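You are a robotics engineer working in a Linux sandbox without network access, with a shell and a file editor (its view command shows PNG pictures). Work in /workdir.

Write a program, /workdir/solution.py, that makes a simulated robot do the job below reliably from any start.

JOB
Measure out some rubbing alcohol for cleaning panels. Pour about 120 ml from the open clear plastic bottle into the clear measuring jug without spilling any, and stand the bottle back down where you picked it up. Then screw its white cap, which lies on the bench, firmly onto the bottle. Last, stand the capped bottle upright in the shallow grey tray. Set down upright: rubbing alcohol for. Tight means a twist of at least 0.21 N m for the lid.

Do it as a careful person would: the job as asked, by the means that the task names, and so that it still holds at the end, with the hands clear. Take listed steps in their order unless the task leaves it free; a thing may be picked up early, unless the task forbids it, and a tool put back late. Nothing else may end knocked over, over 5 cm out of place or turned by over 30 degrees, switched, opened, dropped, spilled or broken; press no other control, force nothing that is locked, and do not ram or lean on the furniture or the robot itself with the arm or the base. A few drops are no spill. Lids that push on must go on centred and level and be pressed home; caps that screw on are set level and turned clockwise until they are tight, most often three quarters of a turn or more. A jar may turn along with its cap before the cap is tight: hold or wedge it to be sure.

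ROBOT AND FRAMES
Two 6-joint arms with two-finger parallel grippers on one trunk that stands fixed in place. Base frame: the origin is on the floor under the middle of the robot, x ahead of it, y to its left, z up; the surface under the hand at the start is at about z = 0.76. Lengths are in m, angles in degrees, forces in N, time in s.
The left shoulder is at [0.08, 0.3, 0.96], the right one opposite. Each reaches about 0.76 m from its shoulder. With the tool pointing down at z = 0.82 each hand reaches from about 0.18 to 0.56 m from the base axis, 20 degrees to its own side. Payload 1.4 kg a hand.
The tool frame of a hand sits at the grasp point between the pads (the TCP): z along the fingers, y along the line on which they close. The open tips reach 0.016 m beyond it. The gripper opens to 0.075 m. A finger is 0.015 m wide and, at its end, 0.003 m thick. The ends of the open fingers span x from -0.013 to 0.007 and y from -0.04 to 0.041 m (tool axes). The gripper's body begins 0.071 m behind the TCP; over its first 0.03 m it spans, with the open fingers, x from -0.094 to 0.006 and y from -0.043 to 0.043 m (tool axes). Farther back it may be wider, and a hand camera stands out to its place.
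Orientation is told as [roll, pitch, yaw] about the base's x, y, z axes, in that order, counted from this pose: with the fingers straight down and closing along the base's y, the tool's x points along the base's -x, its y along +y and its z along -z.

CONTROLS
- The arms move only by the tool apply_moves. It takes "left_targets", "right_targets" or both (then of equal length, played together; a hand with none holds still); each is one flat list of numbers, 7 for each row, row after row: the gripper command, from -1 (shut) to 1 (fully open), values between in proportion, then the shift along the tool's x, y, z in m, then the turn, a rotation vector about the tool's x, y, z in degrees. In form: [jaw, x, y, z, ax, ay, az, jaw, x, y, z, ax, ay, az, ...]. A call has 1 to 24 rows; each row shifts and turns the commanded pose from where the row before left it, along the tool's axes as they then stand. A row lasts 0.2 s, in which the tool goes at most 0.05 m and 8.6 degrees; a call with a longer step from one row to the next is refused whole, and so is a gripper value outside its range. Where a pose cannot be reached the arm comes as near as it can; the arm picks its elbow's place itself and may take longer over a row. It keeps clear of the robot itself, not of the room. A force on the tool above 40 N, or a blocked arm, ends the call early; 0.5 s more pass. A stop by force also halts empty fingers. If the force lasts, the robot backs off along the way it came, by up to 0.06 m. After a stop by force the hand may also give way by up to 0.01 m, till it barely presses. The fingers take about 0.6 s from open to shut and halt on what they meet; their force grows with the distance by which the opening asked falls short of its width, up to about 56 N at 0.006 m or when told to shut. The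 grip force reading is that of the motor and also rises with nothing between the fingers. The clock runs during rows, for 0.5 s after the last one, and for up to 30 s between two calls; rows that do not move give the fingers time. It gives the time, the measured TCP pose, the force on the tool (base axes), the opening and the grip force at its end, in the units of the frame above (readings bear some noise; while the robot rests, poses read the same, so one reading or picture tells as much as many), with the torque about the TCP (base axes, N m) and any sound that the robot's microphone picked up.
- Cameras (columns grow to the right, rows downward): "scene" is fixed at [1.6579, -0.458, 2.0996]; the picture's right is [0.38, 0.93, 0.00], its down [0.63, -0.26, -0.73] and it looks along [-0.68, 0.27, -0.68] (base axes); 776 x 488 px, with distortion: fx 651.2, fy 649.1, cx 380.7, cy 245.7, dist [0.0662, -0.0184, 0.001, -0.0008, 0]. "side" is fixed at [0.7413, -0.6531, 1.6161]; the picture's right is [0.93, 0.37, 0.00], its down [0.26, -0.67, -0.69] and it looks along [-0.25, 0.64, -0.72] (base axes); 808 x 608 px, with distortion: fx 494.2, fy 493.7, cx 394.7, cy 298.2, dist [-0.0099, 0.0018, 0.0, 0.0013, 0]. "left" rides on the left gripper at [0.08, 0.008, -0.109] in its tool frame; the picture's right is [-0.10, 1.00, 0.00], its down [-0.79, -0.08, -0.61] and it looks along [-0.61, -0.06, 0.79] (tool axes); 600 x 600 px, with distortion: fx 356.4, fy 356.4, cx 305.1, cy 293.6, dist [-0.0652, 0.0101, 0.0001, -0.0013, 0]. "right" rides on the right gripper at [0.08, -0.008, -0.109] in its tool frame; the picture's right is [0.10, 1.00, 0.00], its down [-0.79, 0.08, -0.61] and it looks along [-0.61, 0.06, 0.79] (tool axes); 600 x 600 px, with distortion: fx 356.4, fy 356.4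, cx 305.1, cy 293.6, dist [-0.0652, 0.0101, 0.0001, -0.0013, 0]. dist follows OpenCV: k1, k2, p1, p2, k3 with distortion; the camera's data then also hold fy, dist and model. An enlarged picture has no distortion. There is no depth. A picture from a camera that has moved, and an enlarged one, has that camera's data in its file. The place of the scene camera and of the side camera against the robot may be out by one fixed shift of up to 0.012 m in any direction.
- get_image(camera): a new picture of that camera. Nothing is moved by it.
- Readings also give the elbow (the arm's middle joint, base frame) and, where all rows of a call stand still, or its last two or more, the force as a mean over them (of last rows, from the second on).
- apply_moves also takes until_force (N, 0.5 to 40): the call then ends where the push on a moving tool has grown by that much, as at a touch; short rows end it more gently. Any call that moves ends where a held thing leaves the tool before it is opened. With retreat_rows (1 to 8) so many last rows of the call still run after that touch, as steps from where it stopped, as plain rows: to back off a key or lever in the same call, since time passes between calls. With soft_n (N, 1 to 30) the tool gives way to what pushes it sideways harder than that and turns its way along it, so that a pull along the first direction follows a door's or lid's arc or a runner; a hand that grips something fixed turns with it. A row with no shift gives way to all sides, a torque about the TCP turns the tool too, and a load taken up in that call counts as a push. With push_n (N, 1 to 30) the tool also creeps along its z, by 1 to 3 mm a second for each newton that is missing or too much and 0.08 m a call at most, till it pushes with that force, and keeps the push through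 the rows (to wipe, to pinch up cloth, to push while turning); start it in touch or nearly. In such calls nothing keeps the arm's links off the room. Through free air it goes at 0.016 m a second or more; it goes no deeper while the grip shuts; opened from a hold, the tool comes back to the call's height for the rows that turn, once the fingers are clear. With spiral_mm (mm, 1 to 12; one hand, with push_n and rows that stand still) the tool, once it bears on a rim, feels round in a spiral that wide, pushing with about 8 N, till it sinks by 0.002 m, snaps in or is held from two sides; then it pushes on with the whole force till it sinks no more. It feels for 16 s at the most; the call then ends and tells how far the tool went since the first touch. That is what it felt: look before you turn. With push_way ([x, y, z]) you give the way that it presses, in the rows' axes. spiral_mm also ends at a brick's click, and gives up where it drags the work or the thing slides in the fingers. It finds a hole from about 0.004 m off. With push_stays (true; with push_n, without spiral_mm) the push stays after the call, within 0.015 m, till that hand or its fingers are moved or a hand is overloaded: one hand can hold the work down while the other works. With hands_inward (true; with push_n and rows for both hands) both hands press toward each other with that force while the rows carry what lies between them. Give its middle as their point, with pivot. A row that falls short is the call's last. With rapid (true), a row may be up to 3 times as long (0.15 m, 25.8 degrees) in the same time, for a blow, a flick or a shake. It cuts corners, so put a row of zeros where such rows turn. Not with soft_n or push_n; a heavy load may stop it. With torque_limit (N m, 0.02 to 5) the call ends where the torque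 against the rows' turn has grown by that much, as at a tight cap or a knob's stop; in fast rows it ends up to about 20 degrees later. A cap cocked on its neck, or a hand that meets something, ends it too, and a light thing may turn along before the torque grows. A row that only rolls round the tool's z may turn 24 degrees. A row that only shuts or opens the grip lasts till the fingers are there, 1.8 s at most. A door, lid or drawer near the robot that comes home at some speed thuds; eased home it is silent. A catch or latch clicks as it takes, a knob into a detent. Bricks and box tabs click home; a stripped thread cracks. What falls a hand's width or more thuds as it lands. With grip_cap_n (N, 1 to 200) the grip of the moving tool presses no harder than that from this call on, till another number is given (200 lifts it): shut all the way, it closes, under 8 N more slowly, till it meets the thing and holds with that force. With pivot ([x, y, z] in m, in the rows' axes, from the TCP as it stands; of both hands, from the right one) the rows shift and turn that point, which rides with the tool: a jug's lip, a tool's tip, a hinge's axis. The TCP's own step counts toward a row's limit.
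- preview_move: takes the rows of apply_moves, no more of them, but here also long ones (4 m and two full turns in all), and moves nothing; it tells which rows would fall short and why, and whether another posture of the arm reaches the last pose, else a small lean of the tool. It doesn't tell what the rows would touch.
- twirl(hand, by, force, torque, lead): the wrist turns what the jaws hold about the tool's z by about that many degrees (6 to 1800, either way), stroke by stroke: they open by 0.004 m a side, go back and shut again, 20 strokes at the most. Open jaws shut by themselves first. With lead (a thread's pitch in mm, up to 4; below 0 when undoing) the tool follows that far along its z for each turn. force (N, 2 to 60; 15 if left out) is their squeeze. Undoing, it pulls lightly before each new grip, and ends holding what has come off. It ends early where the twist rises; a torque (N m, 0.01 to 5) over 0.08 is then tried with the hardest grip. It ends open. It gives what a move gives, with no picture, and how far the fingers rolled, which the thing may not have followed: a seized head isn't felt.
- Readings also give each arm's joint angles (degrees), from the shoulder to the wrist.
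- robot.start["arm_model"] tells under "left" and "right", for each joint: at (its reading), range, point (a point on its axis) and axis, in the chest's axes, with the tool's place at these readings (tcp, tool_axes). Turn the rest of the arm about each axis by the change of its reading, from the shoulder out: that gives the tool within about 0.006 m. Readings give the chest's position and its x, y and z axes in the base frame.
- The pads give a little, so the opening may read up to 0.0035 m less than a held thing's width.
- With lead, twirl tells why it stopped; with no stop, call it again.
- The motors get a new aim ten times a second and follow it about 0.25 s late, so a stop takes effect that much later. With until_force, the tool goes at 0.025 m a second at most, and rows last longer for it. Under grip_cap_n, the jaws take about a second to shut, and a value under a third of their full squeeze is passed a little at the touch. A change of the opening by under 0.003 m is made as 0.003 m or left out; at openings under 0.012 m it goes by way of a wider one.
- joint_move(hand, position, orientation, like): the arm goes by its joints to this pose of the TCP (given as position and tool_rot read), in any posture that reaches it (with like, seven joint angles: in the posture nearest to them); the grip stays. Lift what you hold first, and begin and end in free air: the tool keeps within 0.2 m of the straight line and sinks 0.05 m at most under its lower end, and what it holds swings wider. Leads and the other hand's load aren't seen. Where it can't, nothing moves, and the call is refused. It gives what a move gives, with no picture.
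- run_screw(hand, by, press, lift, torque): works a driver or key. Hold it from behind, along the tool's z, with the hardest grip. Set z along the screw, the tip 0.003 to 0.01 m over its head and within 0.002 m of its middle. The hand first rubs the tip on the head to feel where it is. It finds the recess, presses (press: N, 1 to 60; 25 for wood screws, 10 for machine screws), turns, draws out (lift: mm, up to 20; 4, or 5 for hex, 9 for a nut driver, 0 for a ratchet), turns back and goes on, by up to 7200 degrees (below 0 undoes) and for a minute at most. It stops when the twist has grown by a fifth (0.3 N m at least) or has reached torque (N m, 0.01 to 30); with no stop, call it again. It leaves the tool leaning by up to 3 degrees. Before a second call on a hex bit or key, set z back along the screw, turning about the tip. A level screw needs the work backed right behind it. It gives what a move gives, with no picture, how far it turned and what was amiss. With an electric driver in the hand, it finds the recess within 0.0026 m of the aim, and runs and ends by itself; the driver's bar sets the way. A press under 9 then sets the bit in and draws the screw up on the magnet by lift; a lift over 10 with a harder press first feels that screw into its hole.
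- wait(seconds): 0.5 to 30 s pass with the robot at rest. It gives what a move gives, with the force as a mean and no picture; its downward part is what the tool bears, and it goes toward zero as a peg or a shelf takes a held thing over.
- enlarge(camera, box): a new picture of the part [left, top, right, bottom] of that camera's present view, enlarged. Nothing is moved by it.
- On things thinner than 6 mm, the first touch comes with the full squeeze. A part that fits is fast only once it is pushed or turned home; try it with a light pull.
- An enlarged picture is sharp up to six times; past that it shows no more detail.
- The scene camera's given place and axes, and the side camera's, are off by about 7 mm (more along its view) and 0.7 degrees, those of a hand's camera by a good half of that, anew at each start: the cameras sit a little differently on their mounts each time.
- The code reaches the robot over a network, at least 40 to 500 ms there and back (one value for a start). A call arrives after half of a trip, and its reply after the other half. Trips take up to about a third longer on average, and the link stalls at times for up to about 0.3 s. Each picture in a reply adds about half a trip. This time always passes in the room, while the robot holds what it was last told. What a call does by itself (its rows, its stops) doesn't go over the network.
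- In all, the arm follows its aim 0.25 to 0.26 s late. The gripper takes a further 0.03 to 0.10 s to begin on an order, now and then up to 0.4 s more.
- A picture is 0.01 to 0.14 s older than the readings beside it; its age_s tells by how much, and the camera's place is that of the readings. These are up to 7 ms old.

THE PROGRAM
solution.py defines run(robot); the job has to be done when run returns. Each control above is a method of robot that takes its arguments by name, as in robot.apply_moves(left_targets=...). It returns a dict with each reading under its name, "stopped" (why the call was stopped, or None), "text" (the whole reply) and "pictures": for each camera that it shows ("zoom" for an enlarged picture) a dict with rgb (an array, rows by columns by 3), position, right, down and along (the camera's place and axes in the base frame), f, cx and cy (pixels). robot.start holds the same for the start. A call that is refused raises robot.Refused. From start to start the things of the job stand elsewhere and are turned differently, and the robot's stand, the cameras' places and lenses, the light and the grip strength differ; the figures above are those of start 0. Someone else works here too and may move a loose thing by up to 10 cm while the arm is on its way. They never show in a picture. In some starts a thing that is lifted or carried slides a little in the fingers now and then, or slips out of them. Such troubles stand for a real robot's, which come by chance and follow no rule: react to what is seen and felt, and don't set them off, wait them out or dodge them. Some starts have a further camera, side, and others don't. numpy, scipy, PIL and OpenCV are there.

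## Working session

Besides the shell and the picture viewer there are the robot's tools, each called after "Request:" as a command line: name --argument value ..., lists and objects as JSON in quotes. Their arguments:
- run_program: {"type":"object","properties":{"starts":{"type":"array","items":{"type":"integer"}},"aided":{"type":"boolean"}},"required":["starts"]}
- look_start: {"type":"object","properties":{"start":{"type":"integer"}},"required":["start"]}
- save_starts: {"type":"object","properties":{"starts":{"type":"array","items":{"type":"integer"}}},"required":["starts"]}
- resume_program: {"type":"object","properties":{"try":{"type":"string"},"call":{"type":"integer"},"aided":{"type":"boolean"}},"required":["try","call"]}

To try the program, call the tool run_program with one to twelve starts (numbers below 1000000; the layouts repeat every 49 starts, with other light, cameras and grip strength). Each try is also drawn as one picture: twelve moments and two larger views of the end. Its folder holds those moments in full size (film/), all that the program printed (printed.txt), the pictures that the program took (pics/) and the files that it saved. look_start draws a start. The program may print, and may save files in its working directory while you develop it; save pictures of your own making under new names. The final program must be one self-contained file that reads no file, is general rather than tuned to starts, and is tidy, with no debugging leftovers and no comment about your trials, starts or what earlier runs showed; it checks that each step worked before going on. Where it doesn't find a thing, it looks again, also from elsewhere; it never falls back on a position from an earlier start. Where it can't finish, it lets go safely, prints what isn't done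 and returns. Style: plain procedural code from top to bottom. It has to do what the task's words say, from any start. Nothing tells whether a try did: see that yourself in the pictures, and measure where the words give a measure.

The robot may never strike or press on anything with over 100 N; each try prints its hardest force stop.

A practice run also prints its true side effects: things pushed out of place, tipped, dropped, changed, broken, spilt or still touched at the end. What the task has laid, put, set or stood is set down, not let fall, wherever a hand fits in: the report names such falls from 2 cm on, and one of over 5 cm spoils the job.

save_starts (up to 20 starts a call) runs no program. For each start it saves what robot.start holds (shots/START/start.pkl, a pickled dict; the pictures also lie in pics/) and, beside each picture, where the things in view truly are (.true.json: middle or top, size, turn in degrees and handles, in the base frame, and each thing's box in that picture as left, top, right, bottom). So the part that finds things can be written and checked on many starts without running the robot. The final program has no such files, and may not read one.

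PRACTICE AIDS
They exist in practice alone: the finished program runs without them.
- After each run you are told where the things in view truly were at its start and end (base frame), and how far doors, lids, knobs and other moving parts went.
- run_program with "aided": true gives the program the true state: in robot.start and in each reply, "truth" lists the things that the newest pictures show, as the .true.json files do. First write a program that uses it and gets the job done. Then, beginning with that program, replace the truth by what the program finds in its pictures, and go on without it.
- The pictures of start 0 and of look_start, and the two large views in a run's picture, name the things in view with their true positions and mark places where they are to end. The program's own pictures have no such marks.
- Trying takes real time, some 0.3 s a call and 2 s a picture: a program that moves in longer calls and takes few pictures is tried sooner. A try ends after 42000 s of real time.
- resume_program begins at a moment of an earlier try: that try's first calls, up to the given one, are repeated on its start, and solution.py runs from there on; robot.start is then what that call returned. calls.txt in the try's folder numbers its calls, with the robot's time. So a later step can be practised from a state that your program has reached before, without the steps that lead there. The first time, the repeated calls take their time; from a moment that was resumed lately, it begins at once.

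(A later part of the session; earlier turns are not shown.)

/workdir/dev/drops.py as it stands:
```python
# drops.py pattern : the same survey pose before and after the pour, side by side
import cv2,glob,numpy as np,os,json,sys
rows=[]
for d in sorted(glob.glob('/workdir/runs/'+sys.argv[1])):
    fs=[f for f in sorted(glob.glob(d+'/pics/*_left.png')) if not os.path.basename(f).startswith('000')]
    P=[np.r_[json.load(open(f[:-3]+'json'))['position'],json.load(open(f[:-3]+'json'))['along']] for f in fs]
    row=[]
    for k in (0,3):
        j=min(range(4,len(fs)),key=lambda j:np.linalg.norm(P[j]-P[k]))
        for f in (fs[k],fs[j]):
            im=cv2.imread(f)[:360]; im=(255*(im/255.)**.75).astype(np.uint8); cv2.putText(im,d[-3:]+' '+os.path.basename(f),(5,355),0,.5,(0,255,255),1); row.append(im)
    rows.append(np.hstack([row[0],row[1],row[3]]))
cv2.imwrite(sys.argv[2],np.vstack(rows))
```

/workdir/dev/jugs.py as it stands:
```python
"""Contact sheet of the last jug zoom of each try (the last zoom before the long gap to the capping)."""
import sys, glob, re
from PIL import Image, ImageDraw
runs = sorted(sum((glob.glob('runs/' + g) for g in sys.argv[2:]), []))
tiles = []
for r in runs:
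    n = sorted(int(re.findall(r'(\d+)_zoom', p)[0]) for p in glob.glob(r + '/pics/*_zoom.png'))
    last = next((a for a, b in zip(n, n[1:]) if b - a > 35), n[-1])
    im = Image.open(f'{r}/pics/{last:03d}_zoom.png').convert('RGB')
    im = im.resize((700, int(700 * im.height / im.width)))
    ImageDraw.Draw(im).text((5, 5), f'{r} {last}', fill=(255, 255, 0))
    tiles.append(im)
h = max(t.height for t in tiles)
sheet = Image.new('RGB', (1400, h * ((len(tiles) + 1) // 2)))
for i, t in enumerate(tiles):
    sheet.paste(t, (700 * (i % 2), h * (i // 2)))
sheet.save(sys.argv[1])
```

View /tmp/x.png

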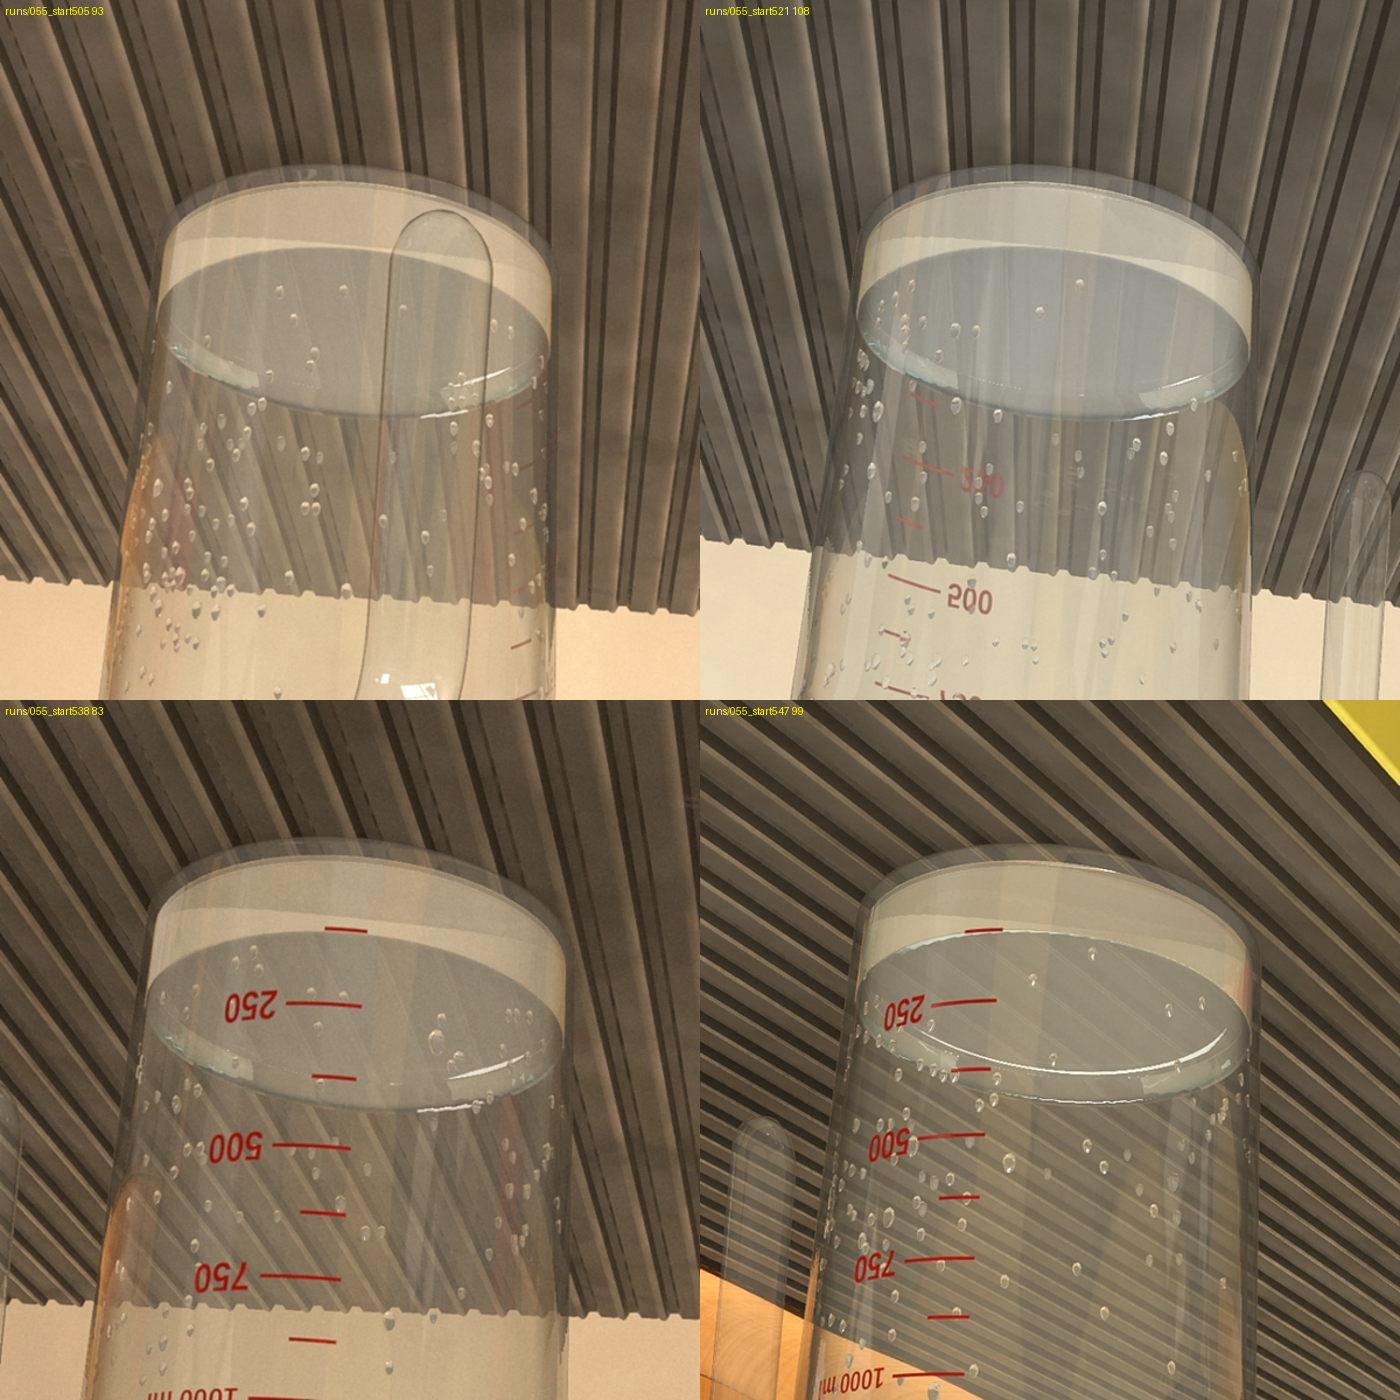

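Request:
run_program --starts '[613,629,644,660]'

```text
start 613: the program ran to its end; ended at 526 s after 287 calls; force stops 0; side effects: none; picture: runs/056_start613/film.png
truly, at the start (base frame, m): rubbing alcohol bottle middle [0.51, 0.039, 0.839], turned -71.0 degrees; measuring jug middle [0.482, 0.399, 0.832], turned -152.0 degrees; tray for finished work top [0.425, -0.295, 0.764], turned -176.0 degrees; tray for finished work middle [0.425, -0.295, 0.777], turned -176.0 degrees; lid middle [0.43, -0.08, 0.768], turned -90.0 degrees; press plug middle [0.665, -0.3, 0.814], turned -180.0 degrees; press cord middle [0.738, -0.016, 0.855]
truly, at the end (base frame, m): rubbing alcohol bottle middle [0.462, -0.296, 0.843], turned -121.0 degrees; measuring jug middle [0.482, 0.399, 0.832], turned -152.0 degrees; tray for finished work top [0.425, -0.295, 0.764], turned -176.0 degrees; lid middle [0.462, -0.296, 0.917], turned -60.0 degrees; tray for finished work middle [0.425, -0.295, 0.777], turned -176.0 degrees; press plug middle [0.665, -0.3, 0.814], turned -180.0 degrees
truly, parts that move: tongs arm turns from -6 (shut) to 0 (open) degrees: 0 at the start, 0 to 0 on the way, 0 at the end
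About 117 ml are in the jug.
The job is done.

start 629: the program ran to its end; ended at 544 s after 293 calls; force stops 0; side effects: none; picture: runs/056_start629/film.png
truly, at the start (base frame, m): rubbing alcohol bottle middle [0.53, -0.16, 0.839], turned -31.0 degrees; measuring jug middle [0.444, 0.154, 0.832], turned -28.0 degrees; tray for finished work top [0.501, -0.449, 0.764], turned 172.0 degrees; tray for finished work middle [0.501, -0.449, 0.777], turned 172.0 degrees; press plug middle [0.665, -0.2, 0.814], turned -180.0 degrees; lid middle [0.43, 0.02, 0.768], turned -90.0 degrees; press cord middle [0.738, 0.084, 0.855]
truly, at the end (base frame, m): rubbing alcohol bottle middle [0.546, -0.455, 0.843], turned -64.0 degrees; measuring jug middle [0.444, 0.154, 0.832], turned -28.0 degrees; tray for finished work top [0.501, -0.449, 0.764], turned 172.0 degrees; lid middle [0.546, -0.455, 0.918], turned -94.0 degrees; tray for finished work middle [0.501, -0.449, 0.777], turned 172.0 degrees
About 121 ml are in the jug.
The job is done.

start 644: the program ran to its end; ended at 452 s after 263 calls; force stops 0; side effects: none; picture: runs/056_start644/film.png
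truly, at the start (base frame, m): rubbing alcohol bottle middle [0.43, 0.156, 0.839], turned 79.0 degrees; measuring jug middle [0.511, 0.431, 0.832], turned 2.0 degrees; tray for finished work top [0.396, -0.273, 0.764], turned 84.0 degrees; tray for finished work middle [0.396, -0.273, 0.777], turned 84.0 degrees; press plug middle [0.665, -0.25, 0.814], turned -180.0 degrees; lid middle [0.43, -0.03, 0.768], turned -90.0 degrees; press cord middle [0.738, 0.034, 0.855]
truly, at the end (base frame, m): rubbing alcohol bottle middle [0.424, -0.261, 0.843], turned 57.0 degrees; measuring jug middle [0.511, 0.431, 0.832], turned 2.0 degrees; tray for finished work top [0.396, -0.273, 0.764], turned 84.0 degrees; lid middle [0.424, -0.261, 0.917], turned -15.0 degrees; tray for finished work middle [0.396, -0.273, 0.777], turned 84.0 degrees; press plug middle [0.665, -0.25, 0.814], turned -180.0 degrees
truly, parts that move: tongs arm turns from -6 (shut) to 0 (open) degrees: 0 at the start, 0 to 0 on the way, 0 at the end
About 121 ml are in the jug.
The job is done.

start 660: the program ran to its end; ended at 461 s after 281 calls; force stops 0; side effects: none; picture: runs/056_start660/film.png
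truly, at the start (base frame, m): rubbing alcohol bottle middle [0.553, -0.007, 0.839], turned 42.0 degrees; measuring jug middle [0.428, 0.214, 0.832], turned -93.0 degrees; tray for finished work top [0.437, -0.5, 0.764], turned -90.0 degrees; tray for finished work middle [0.437, -0.5, 0.777], turned -90.0 degrees; press plug middle [0.665, -0.25, 0.814], turned -180.0 degrees; lid middle [0.43, -0.03, 0.768], turned -90.0 degrees; press cord middle [0.738, 0.034, 0.855]
truly, at the end (base frame, m): rubbing alcohol bottle middle [0.474, -0.518, 0.843], turned -35.0 degrees; measuring jug middle [0.428, 0.214, 0.832], turned -93.0 degrees; tray for finished work top [0.437, -0.5, 0.764], turned -90.0 degrees; lid middle [0.474, -0.518, 0.918], turned -100.0 degrees; tray for finished work middle [0.437, -0.5, 0.777], turned -90.0 degrees; press plug middle [0.665, -0.25, 0.814], turned -180.0 degrees
truly, parts that move: tongs arm turns from -6 (shut) to 0 (open) degrees: 0 at the start, 0 to 0 on the way, 0 at the end; breaker reset button slides from 0 (shut) to 4 (open) mm: -0 at the start, -0 to -0 on the way, -0 at the end
About 117 ml are in the jug.
The job is done.
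```

Request:
run_program --starts '[687,704,721,732]'

```text
start 687: the program ran to its end; ended at 565 s after 294 calls; force stops 0; side effects: none; picture: runs/057_start687/film.png
truly, at the start (base frame, m): rubbing alcohol bottle middle [0.604, -0.034, 0.839], turned 32.0 degrees; measuring jug middle [0.521, 0.322, 0.832], turned 162.0 degrees; tray for finished work top [0.489, -0.359, 0.764], turned 6.0 degrees; tray for finished work middle [0.489, -0.359, 0.777], turned 6.0 degrees; lid middle [0.48, -0.03, 0.768], turned -90.0 degrees; press plug middle [0.715, -0.25, 0.814], turned -180.0 degrees
truly, at the end (base frame, m): rubbing alcohol bottle middle [0.536, -0.36, 0.843], turned 11.0 degrees; measuring jug middle [0.521, 0.322, 0.832], turned 162.0 degrees; tray for finished work top [0.489, -0.359, 0.764], turned 6.0 degrees; lid middle [0.536, -0.36, 0.917], turned -111.0 degrees; tray for finished work middle [0.489, -0.359, 0.777], turned 6.0 degrees
truly, parts that move: breaker reset button slides from 0 (shut) to 4 (open) mm: -0 at the start, -0 to -0 on the way, -0 at the end; tongs arm turns from -6 (shut) to 0 (open) degrees: 0 at the start, 0 to 0 on the way, 0 at the end
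About 115 ml are in the jug.
The job is done.

start 704: the program ran to its end; ended at 531 s after 330 calls; force stops 0; side effects: none; picture: runs/057_start704/film.png
truly, at the start (base frame, m): rubbing alcohol bottle middle [0.461, -0.063, 0.839], turned 11.0 degrees; measuring jug middle [0.398, 0.164, 0.832], turned -68.0 degrees; tray for finished work top [0.415, -0.304, 0.764], turned 97.0 degrees; tray for finished work middle [0.415, -0.304, 0.777], turned 97.0 degrees; press plug middle [0.665, -0.2, 0.814], turned -180.0 degrees; lid middle [0.43, 0.02, 0.768], turned -90.0 degrees; press cord middle [0.738, 0.084, 0.855]
truly, at the end (base frame, m): rubbing alcohol bottle middle [0.455, -0.323, 0.843], turned -72.0 degrees; measuring jug middle [0.398, 0.164, 0.832], turned -68.0 degrees; tray for finished work top [0.415, -0.304, 0.764], turned 97.0 degrees; lid middle [0.455, -0.323, 0.918], turned -154.0 degrees; tray for finished work middle [0.415, -0.304, 0.777], turned 97.0 degrees
About 117 ml are in the jug.
The job is done.

start 721: the program ran to its end; ended at 768 s after 395 calls; force stops 0; side effects: none; picture: runs/057_start721/film.png
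truly, at the start (base frame, m): rubbing alcohol bottle middle [0.522, -0.2, 0.839], turned -8.0 degrees; measuring jug middle [0.585, 0.019, 0.832], turned -93.0 degrees; tray for finished work top [0.467, -0.442, 0.764], turned 91.0 degrees; tray for finished work middle [0.467, -0.442, 0.777], turned 91.0 degrees; lid middle [0.48, -0.03, 0.768], turned -90.0 degrees; press plug middle [0.715, -0.25, 0.814], turned -180.0 degrees
truly, at the end (base frame, m): rubbing alcohol bottle middle [0.436, -0.475, 0.843], turned 6.0 degrees; measuring jug middle [0.585, 0.019, 0.832], turned -93.0 degrees; tray for finished work top [0.467, -0.442, 0.764], turned 91.0 degrees; lid middle [0.436, -0.475, 0.918], turned -143.0 degrees; tray for finished work middle [0.467, -0.442, 0.777], turned 91.0 degrees
While pouring 120 ml into the jug: the left hand cannot reach where it has to go.
While pouring 120 ml into the jug: the bottle has slid down in the fingers.
About 117 ml are in the jug.
The job is done.

start 732: the program ran to its end; ended at 498 s after 297 calls; force stops 0; side effects: none; picture: runs/057_start732/film.png
truly, at the start (base frame, m): rubbing alcohol bottle middle [0.559, 0.067, 0.839], turned -90.0 degrees; measuring jug middle [0.423, 0.234, 0.832], turned -94.0 degrees; tray for finished work top [0.426, -0.27, 0.764], turned -71.0 degrees; tray for finished work middle [0.426, -0.27, 0.777], turned -71.0 degrees; press plug middle [0.665, -0.25, 0.814], turned -180.0 degrees; lid middle [0.43, -0.03, 0.768], turned -90.0 degrees; press cord middle [0.738, 0.034, 0.855]
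truly, at the end (base frame, m): rubbing alcohol bottle middle [0.441, -0.288, 0.843], turned -171.0 degrees; measuring jug middle [0.423, 0.234, 0.832], turned -94.0 degrees; tray for finished work top [0.426, -0.27, 0.764], turned -71.0 degrees; lid middle [0.441, -0.288, 0.917], turned -69.0 degrees; tray for finished work middle [0.426, -0.27, 0.777], turned -71.0 degrees; press plug middle [0.665, -0.25, 0.814], turned -180.0 degrees
truly, parts that move: breaker reset button slides from 0 (shut) to 4 (open) mm: -0 at the start, -0 to -0 on the way, -0 at the end; tongs arm turns from -6 (shut) to 0 (open) degrees: 0 at the start, 0 to 0 on the way, 0 at the end
About 119 ml are in the jug.
The job is done.
```

```bash
cd /workdir && md5sum solution.py solution_v9.py runs/05[567]_*/solution.py | cut -c1-32 | sort | uniq -c
python3 dev/jugs.py /tmp/x.png '056_*'; python3 dev/jugs.py /tmp/y.png '057_*'; python3 - <<'E'
import cv2,glob,numpy as np
cv2.imwrite('/tmp/x.png',np.hstack([cv2.resize(cv2.imread(f),(900,900),interpolation=cv2.INTER_AREA) for f in('/tmp/x.png','/tmp/y.png')]))
ims=[]
for d in sorted(glob.glob('runs/05[567]_*')):
    im=cv2.resize(cv2.imread(d+'/film.png')[600:,:640],(480,300),interpolation=cv2.INTER_AREA); cv2.putText(im,d[-3:],(5,20),0,.7,(255,255,255),2); ims.append(im)
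cv2.imwrite('/tmp/ends.png',np.vstack([np.hstack(ims[i:i+4]) for i in(0,4,8)]))
E
for k in 5 6 7; do python3 dev/drops.py "05${k}_*" /tmp/d$k.png; done; python3 - <<'E'
import cv2,numpy as np
cv2.imwrite('/tmp/d.png',np.hstack([cv2.imread(f'/tmp/d{k}.png')[:,600:1200] for k in(5,6,7)]))
E
grep -v "apply_moves$\|get_image$\|enlarge$\|wait$" runs/057_start721/calls.txt | head; grep -n "open(\|truth\|import " solution.py
```

```text
     14 1f42726361265ec2d005fc5448eac057
2:from functools import lru_cache
3:from itertools import product
5:import cv2
6:import numpy as np
7:from scipy.optimize import least_squares, minimize
8:from scipy.spatial.distance import cdist
9:from scipy.spatial.transform import Rotation
```

View /tmp/x.png

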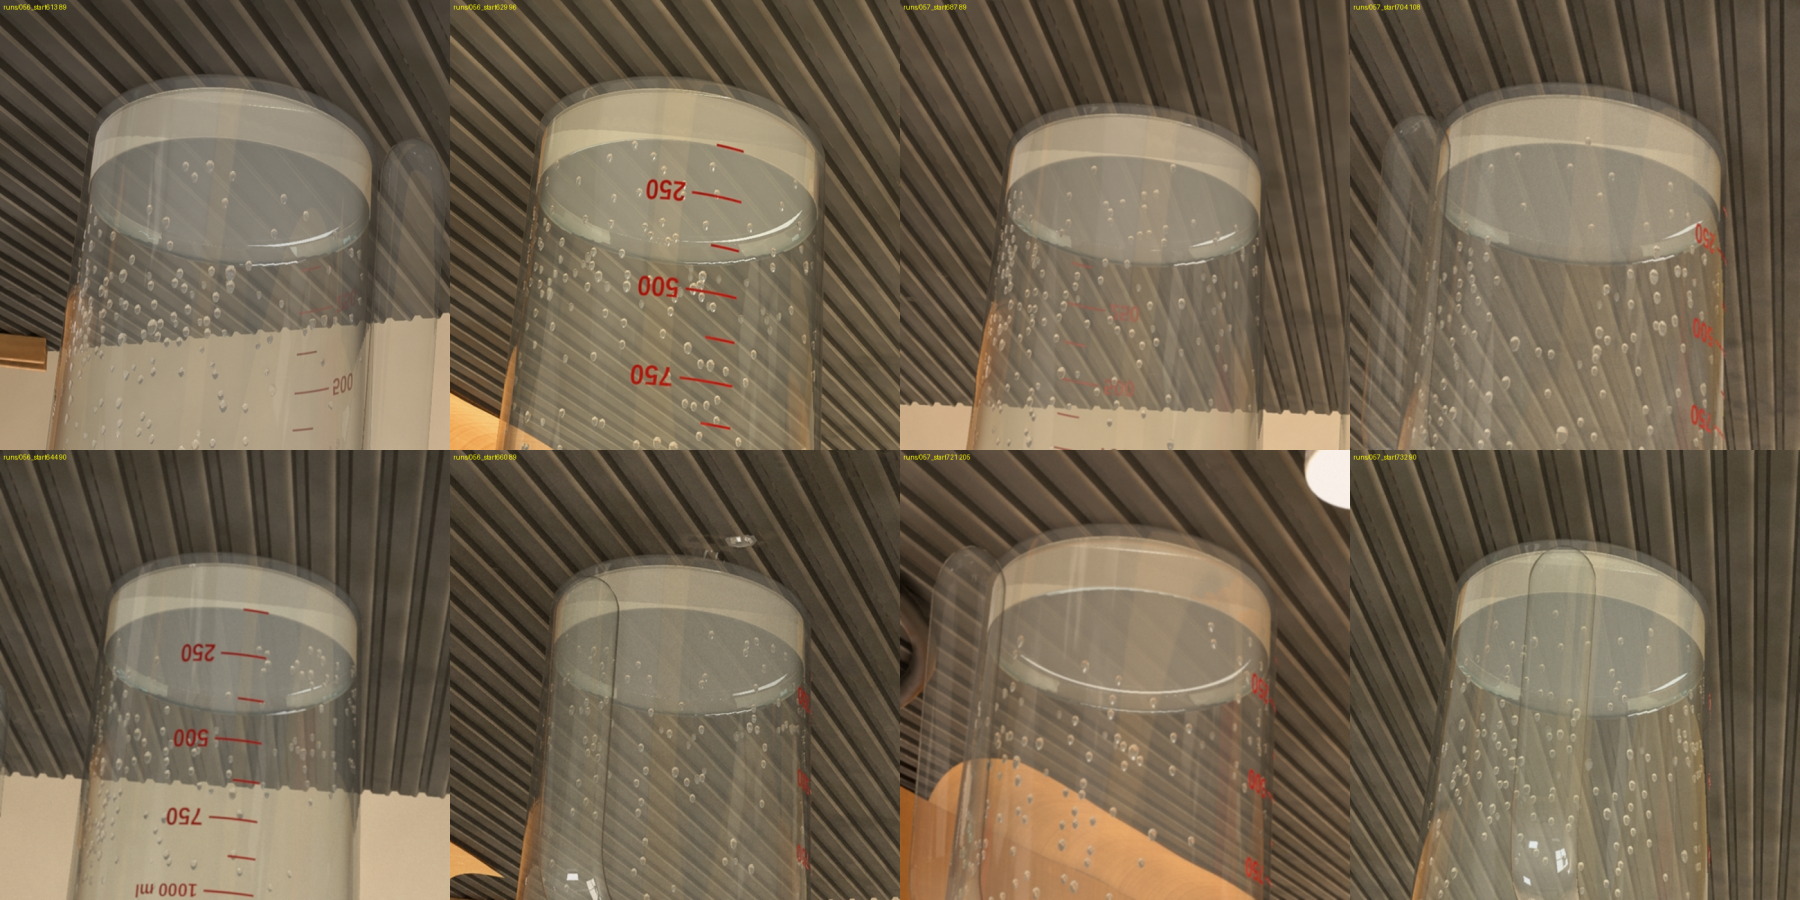

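View /tmp/ends.png

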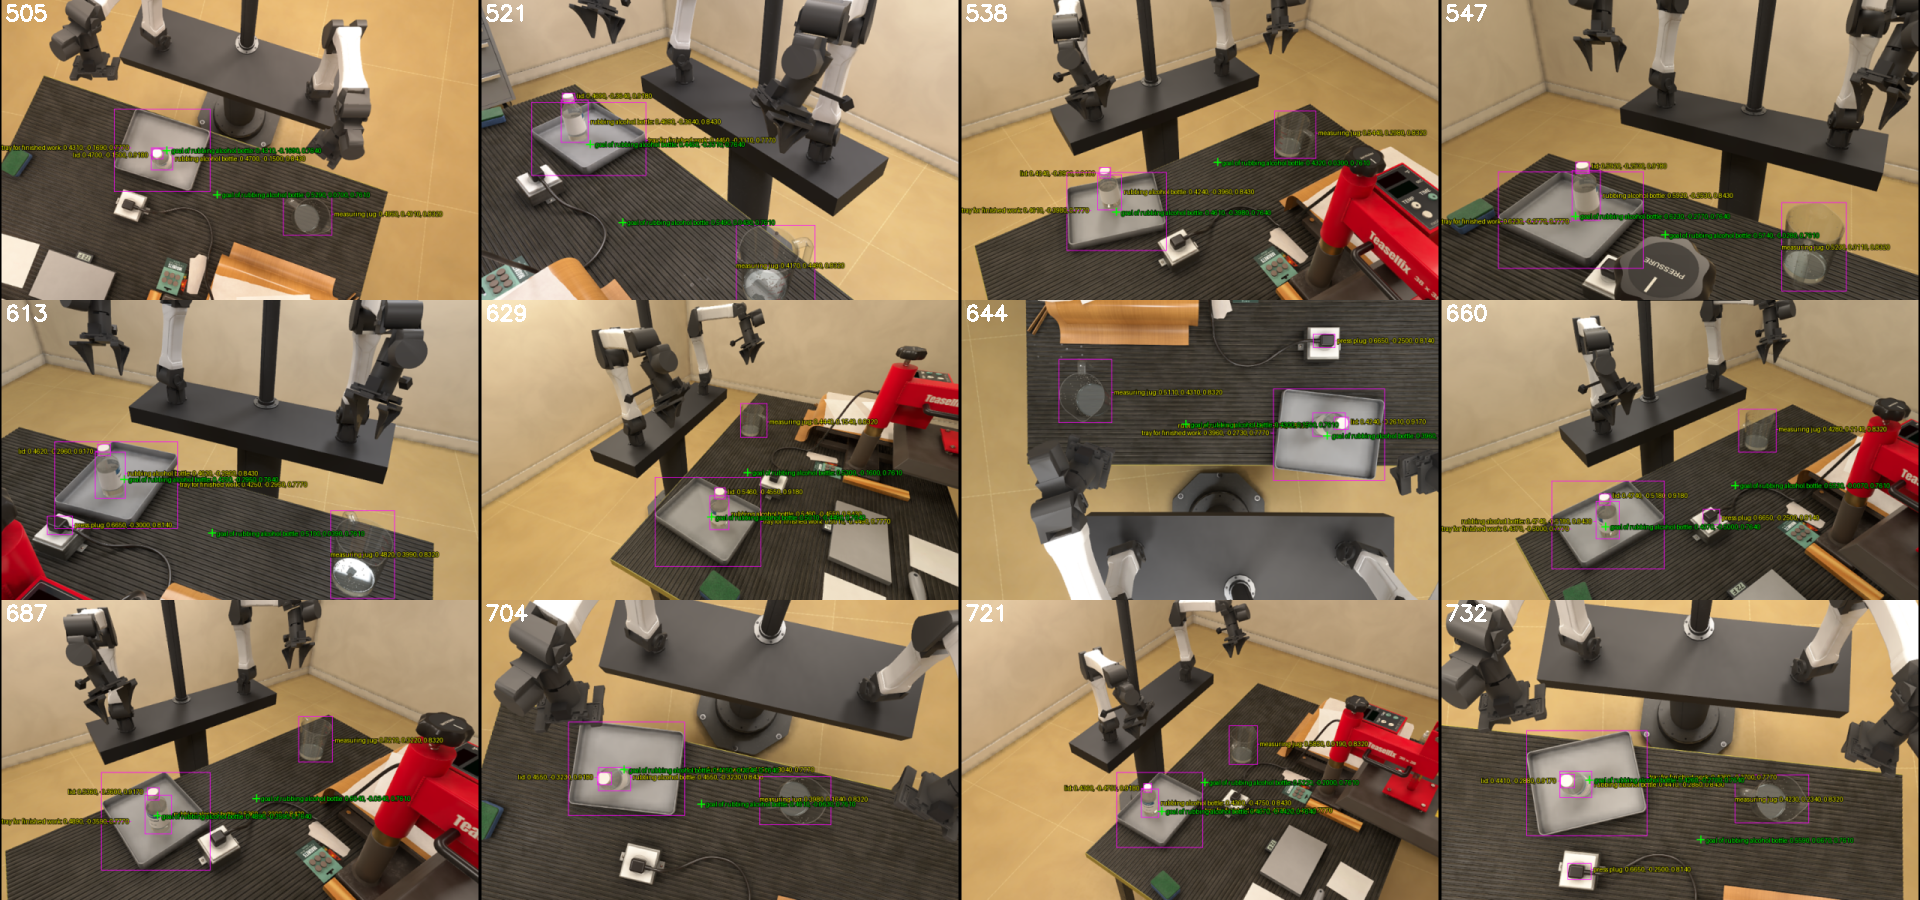

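View /tmp/d.png

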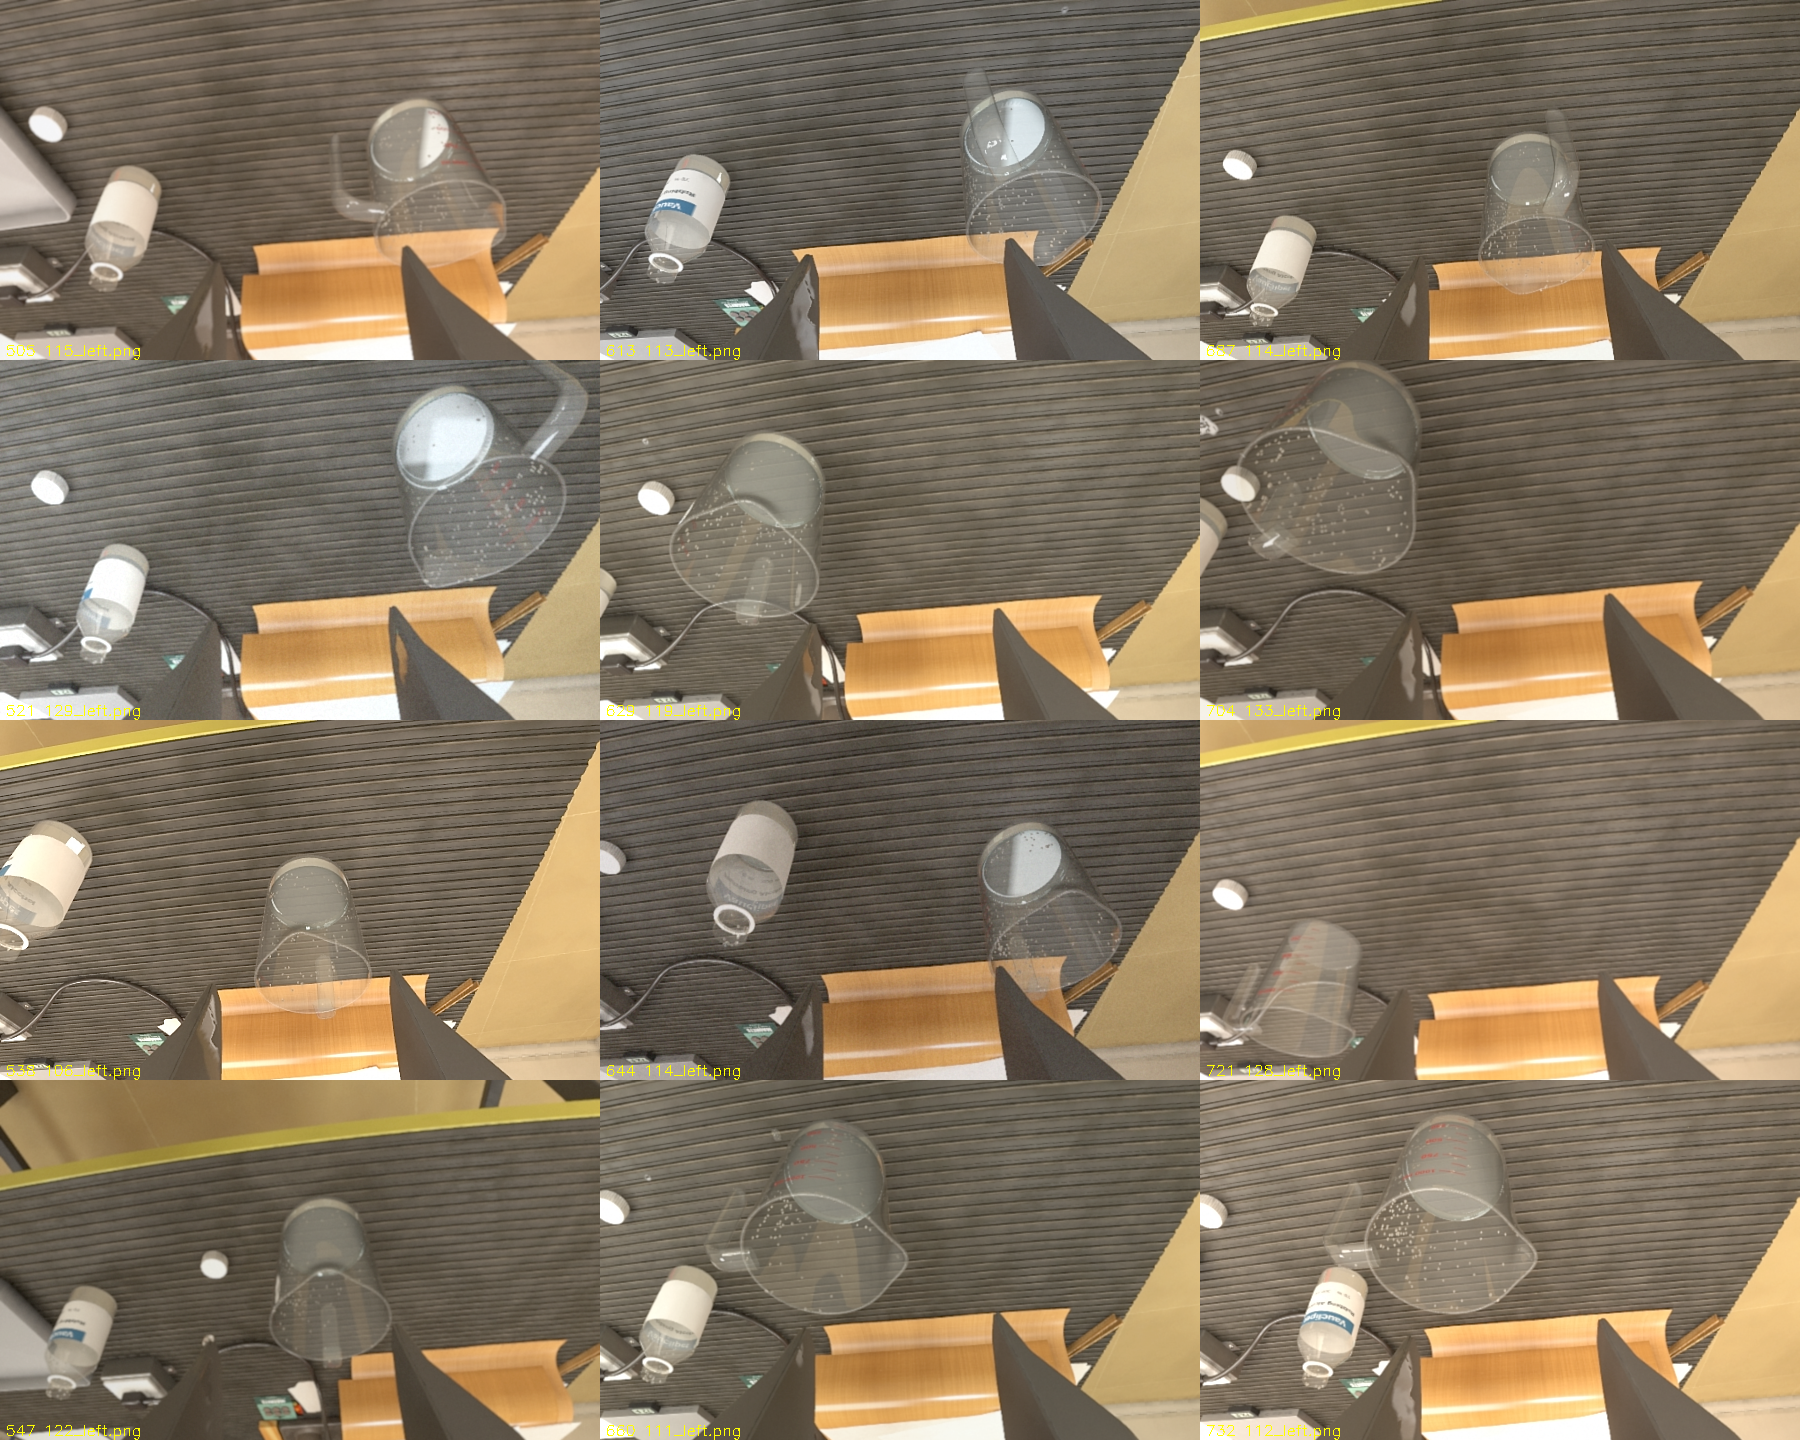

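View /workdir/runs/057_start721/film.png

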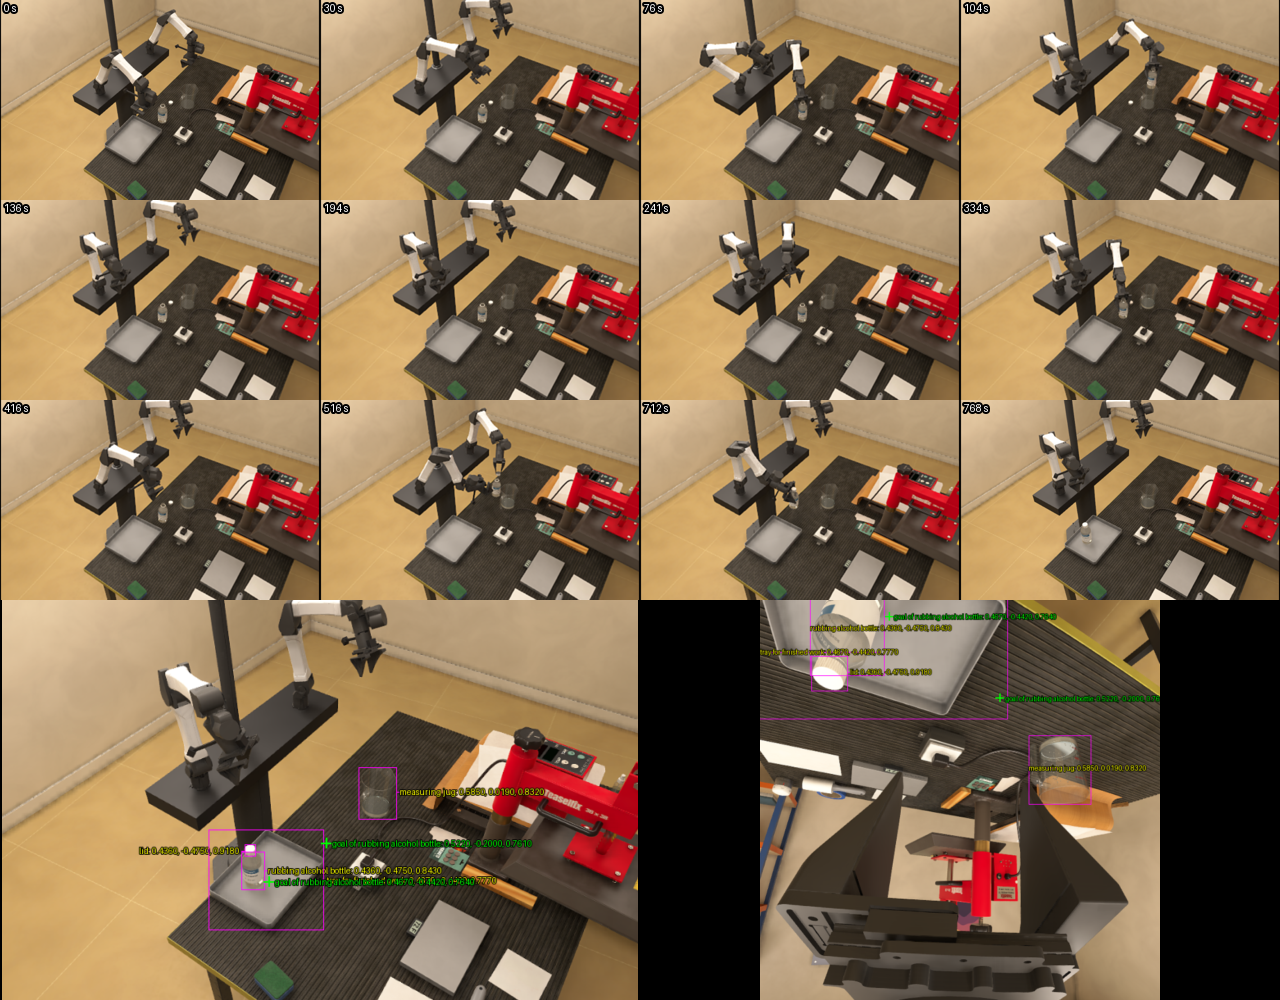

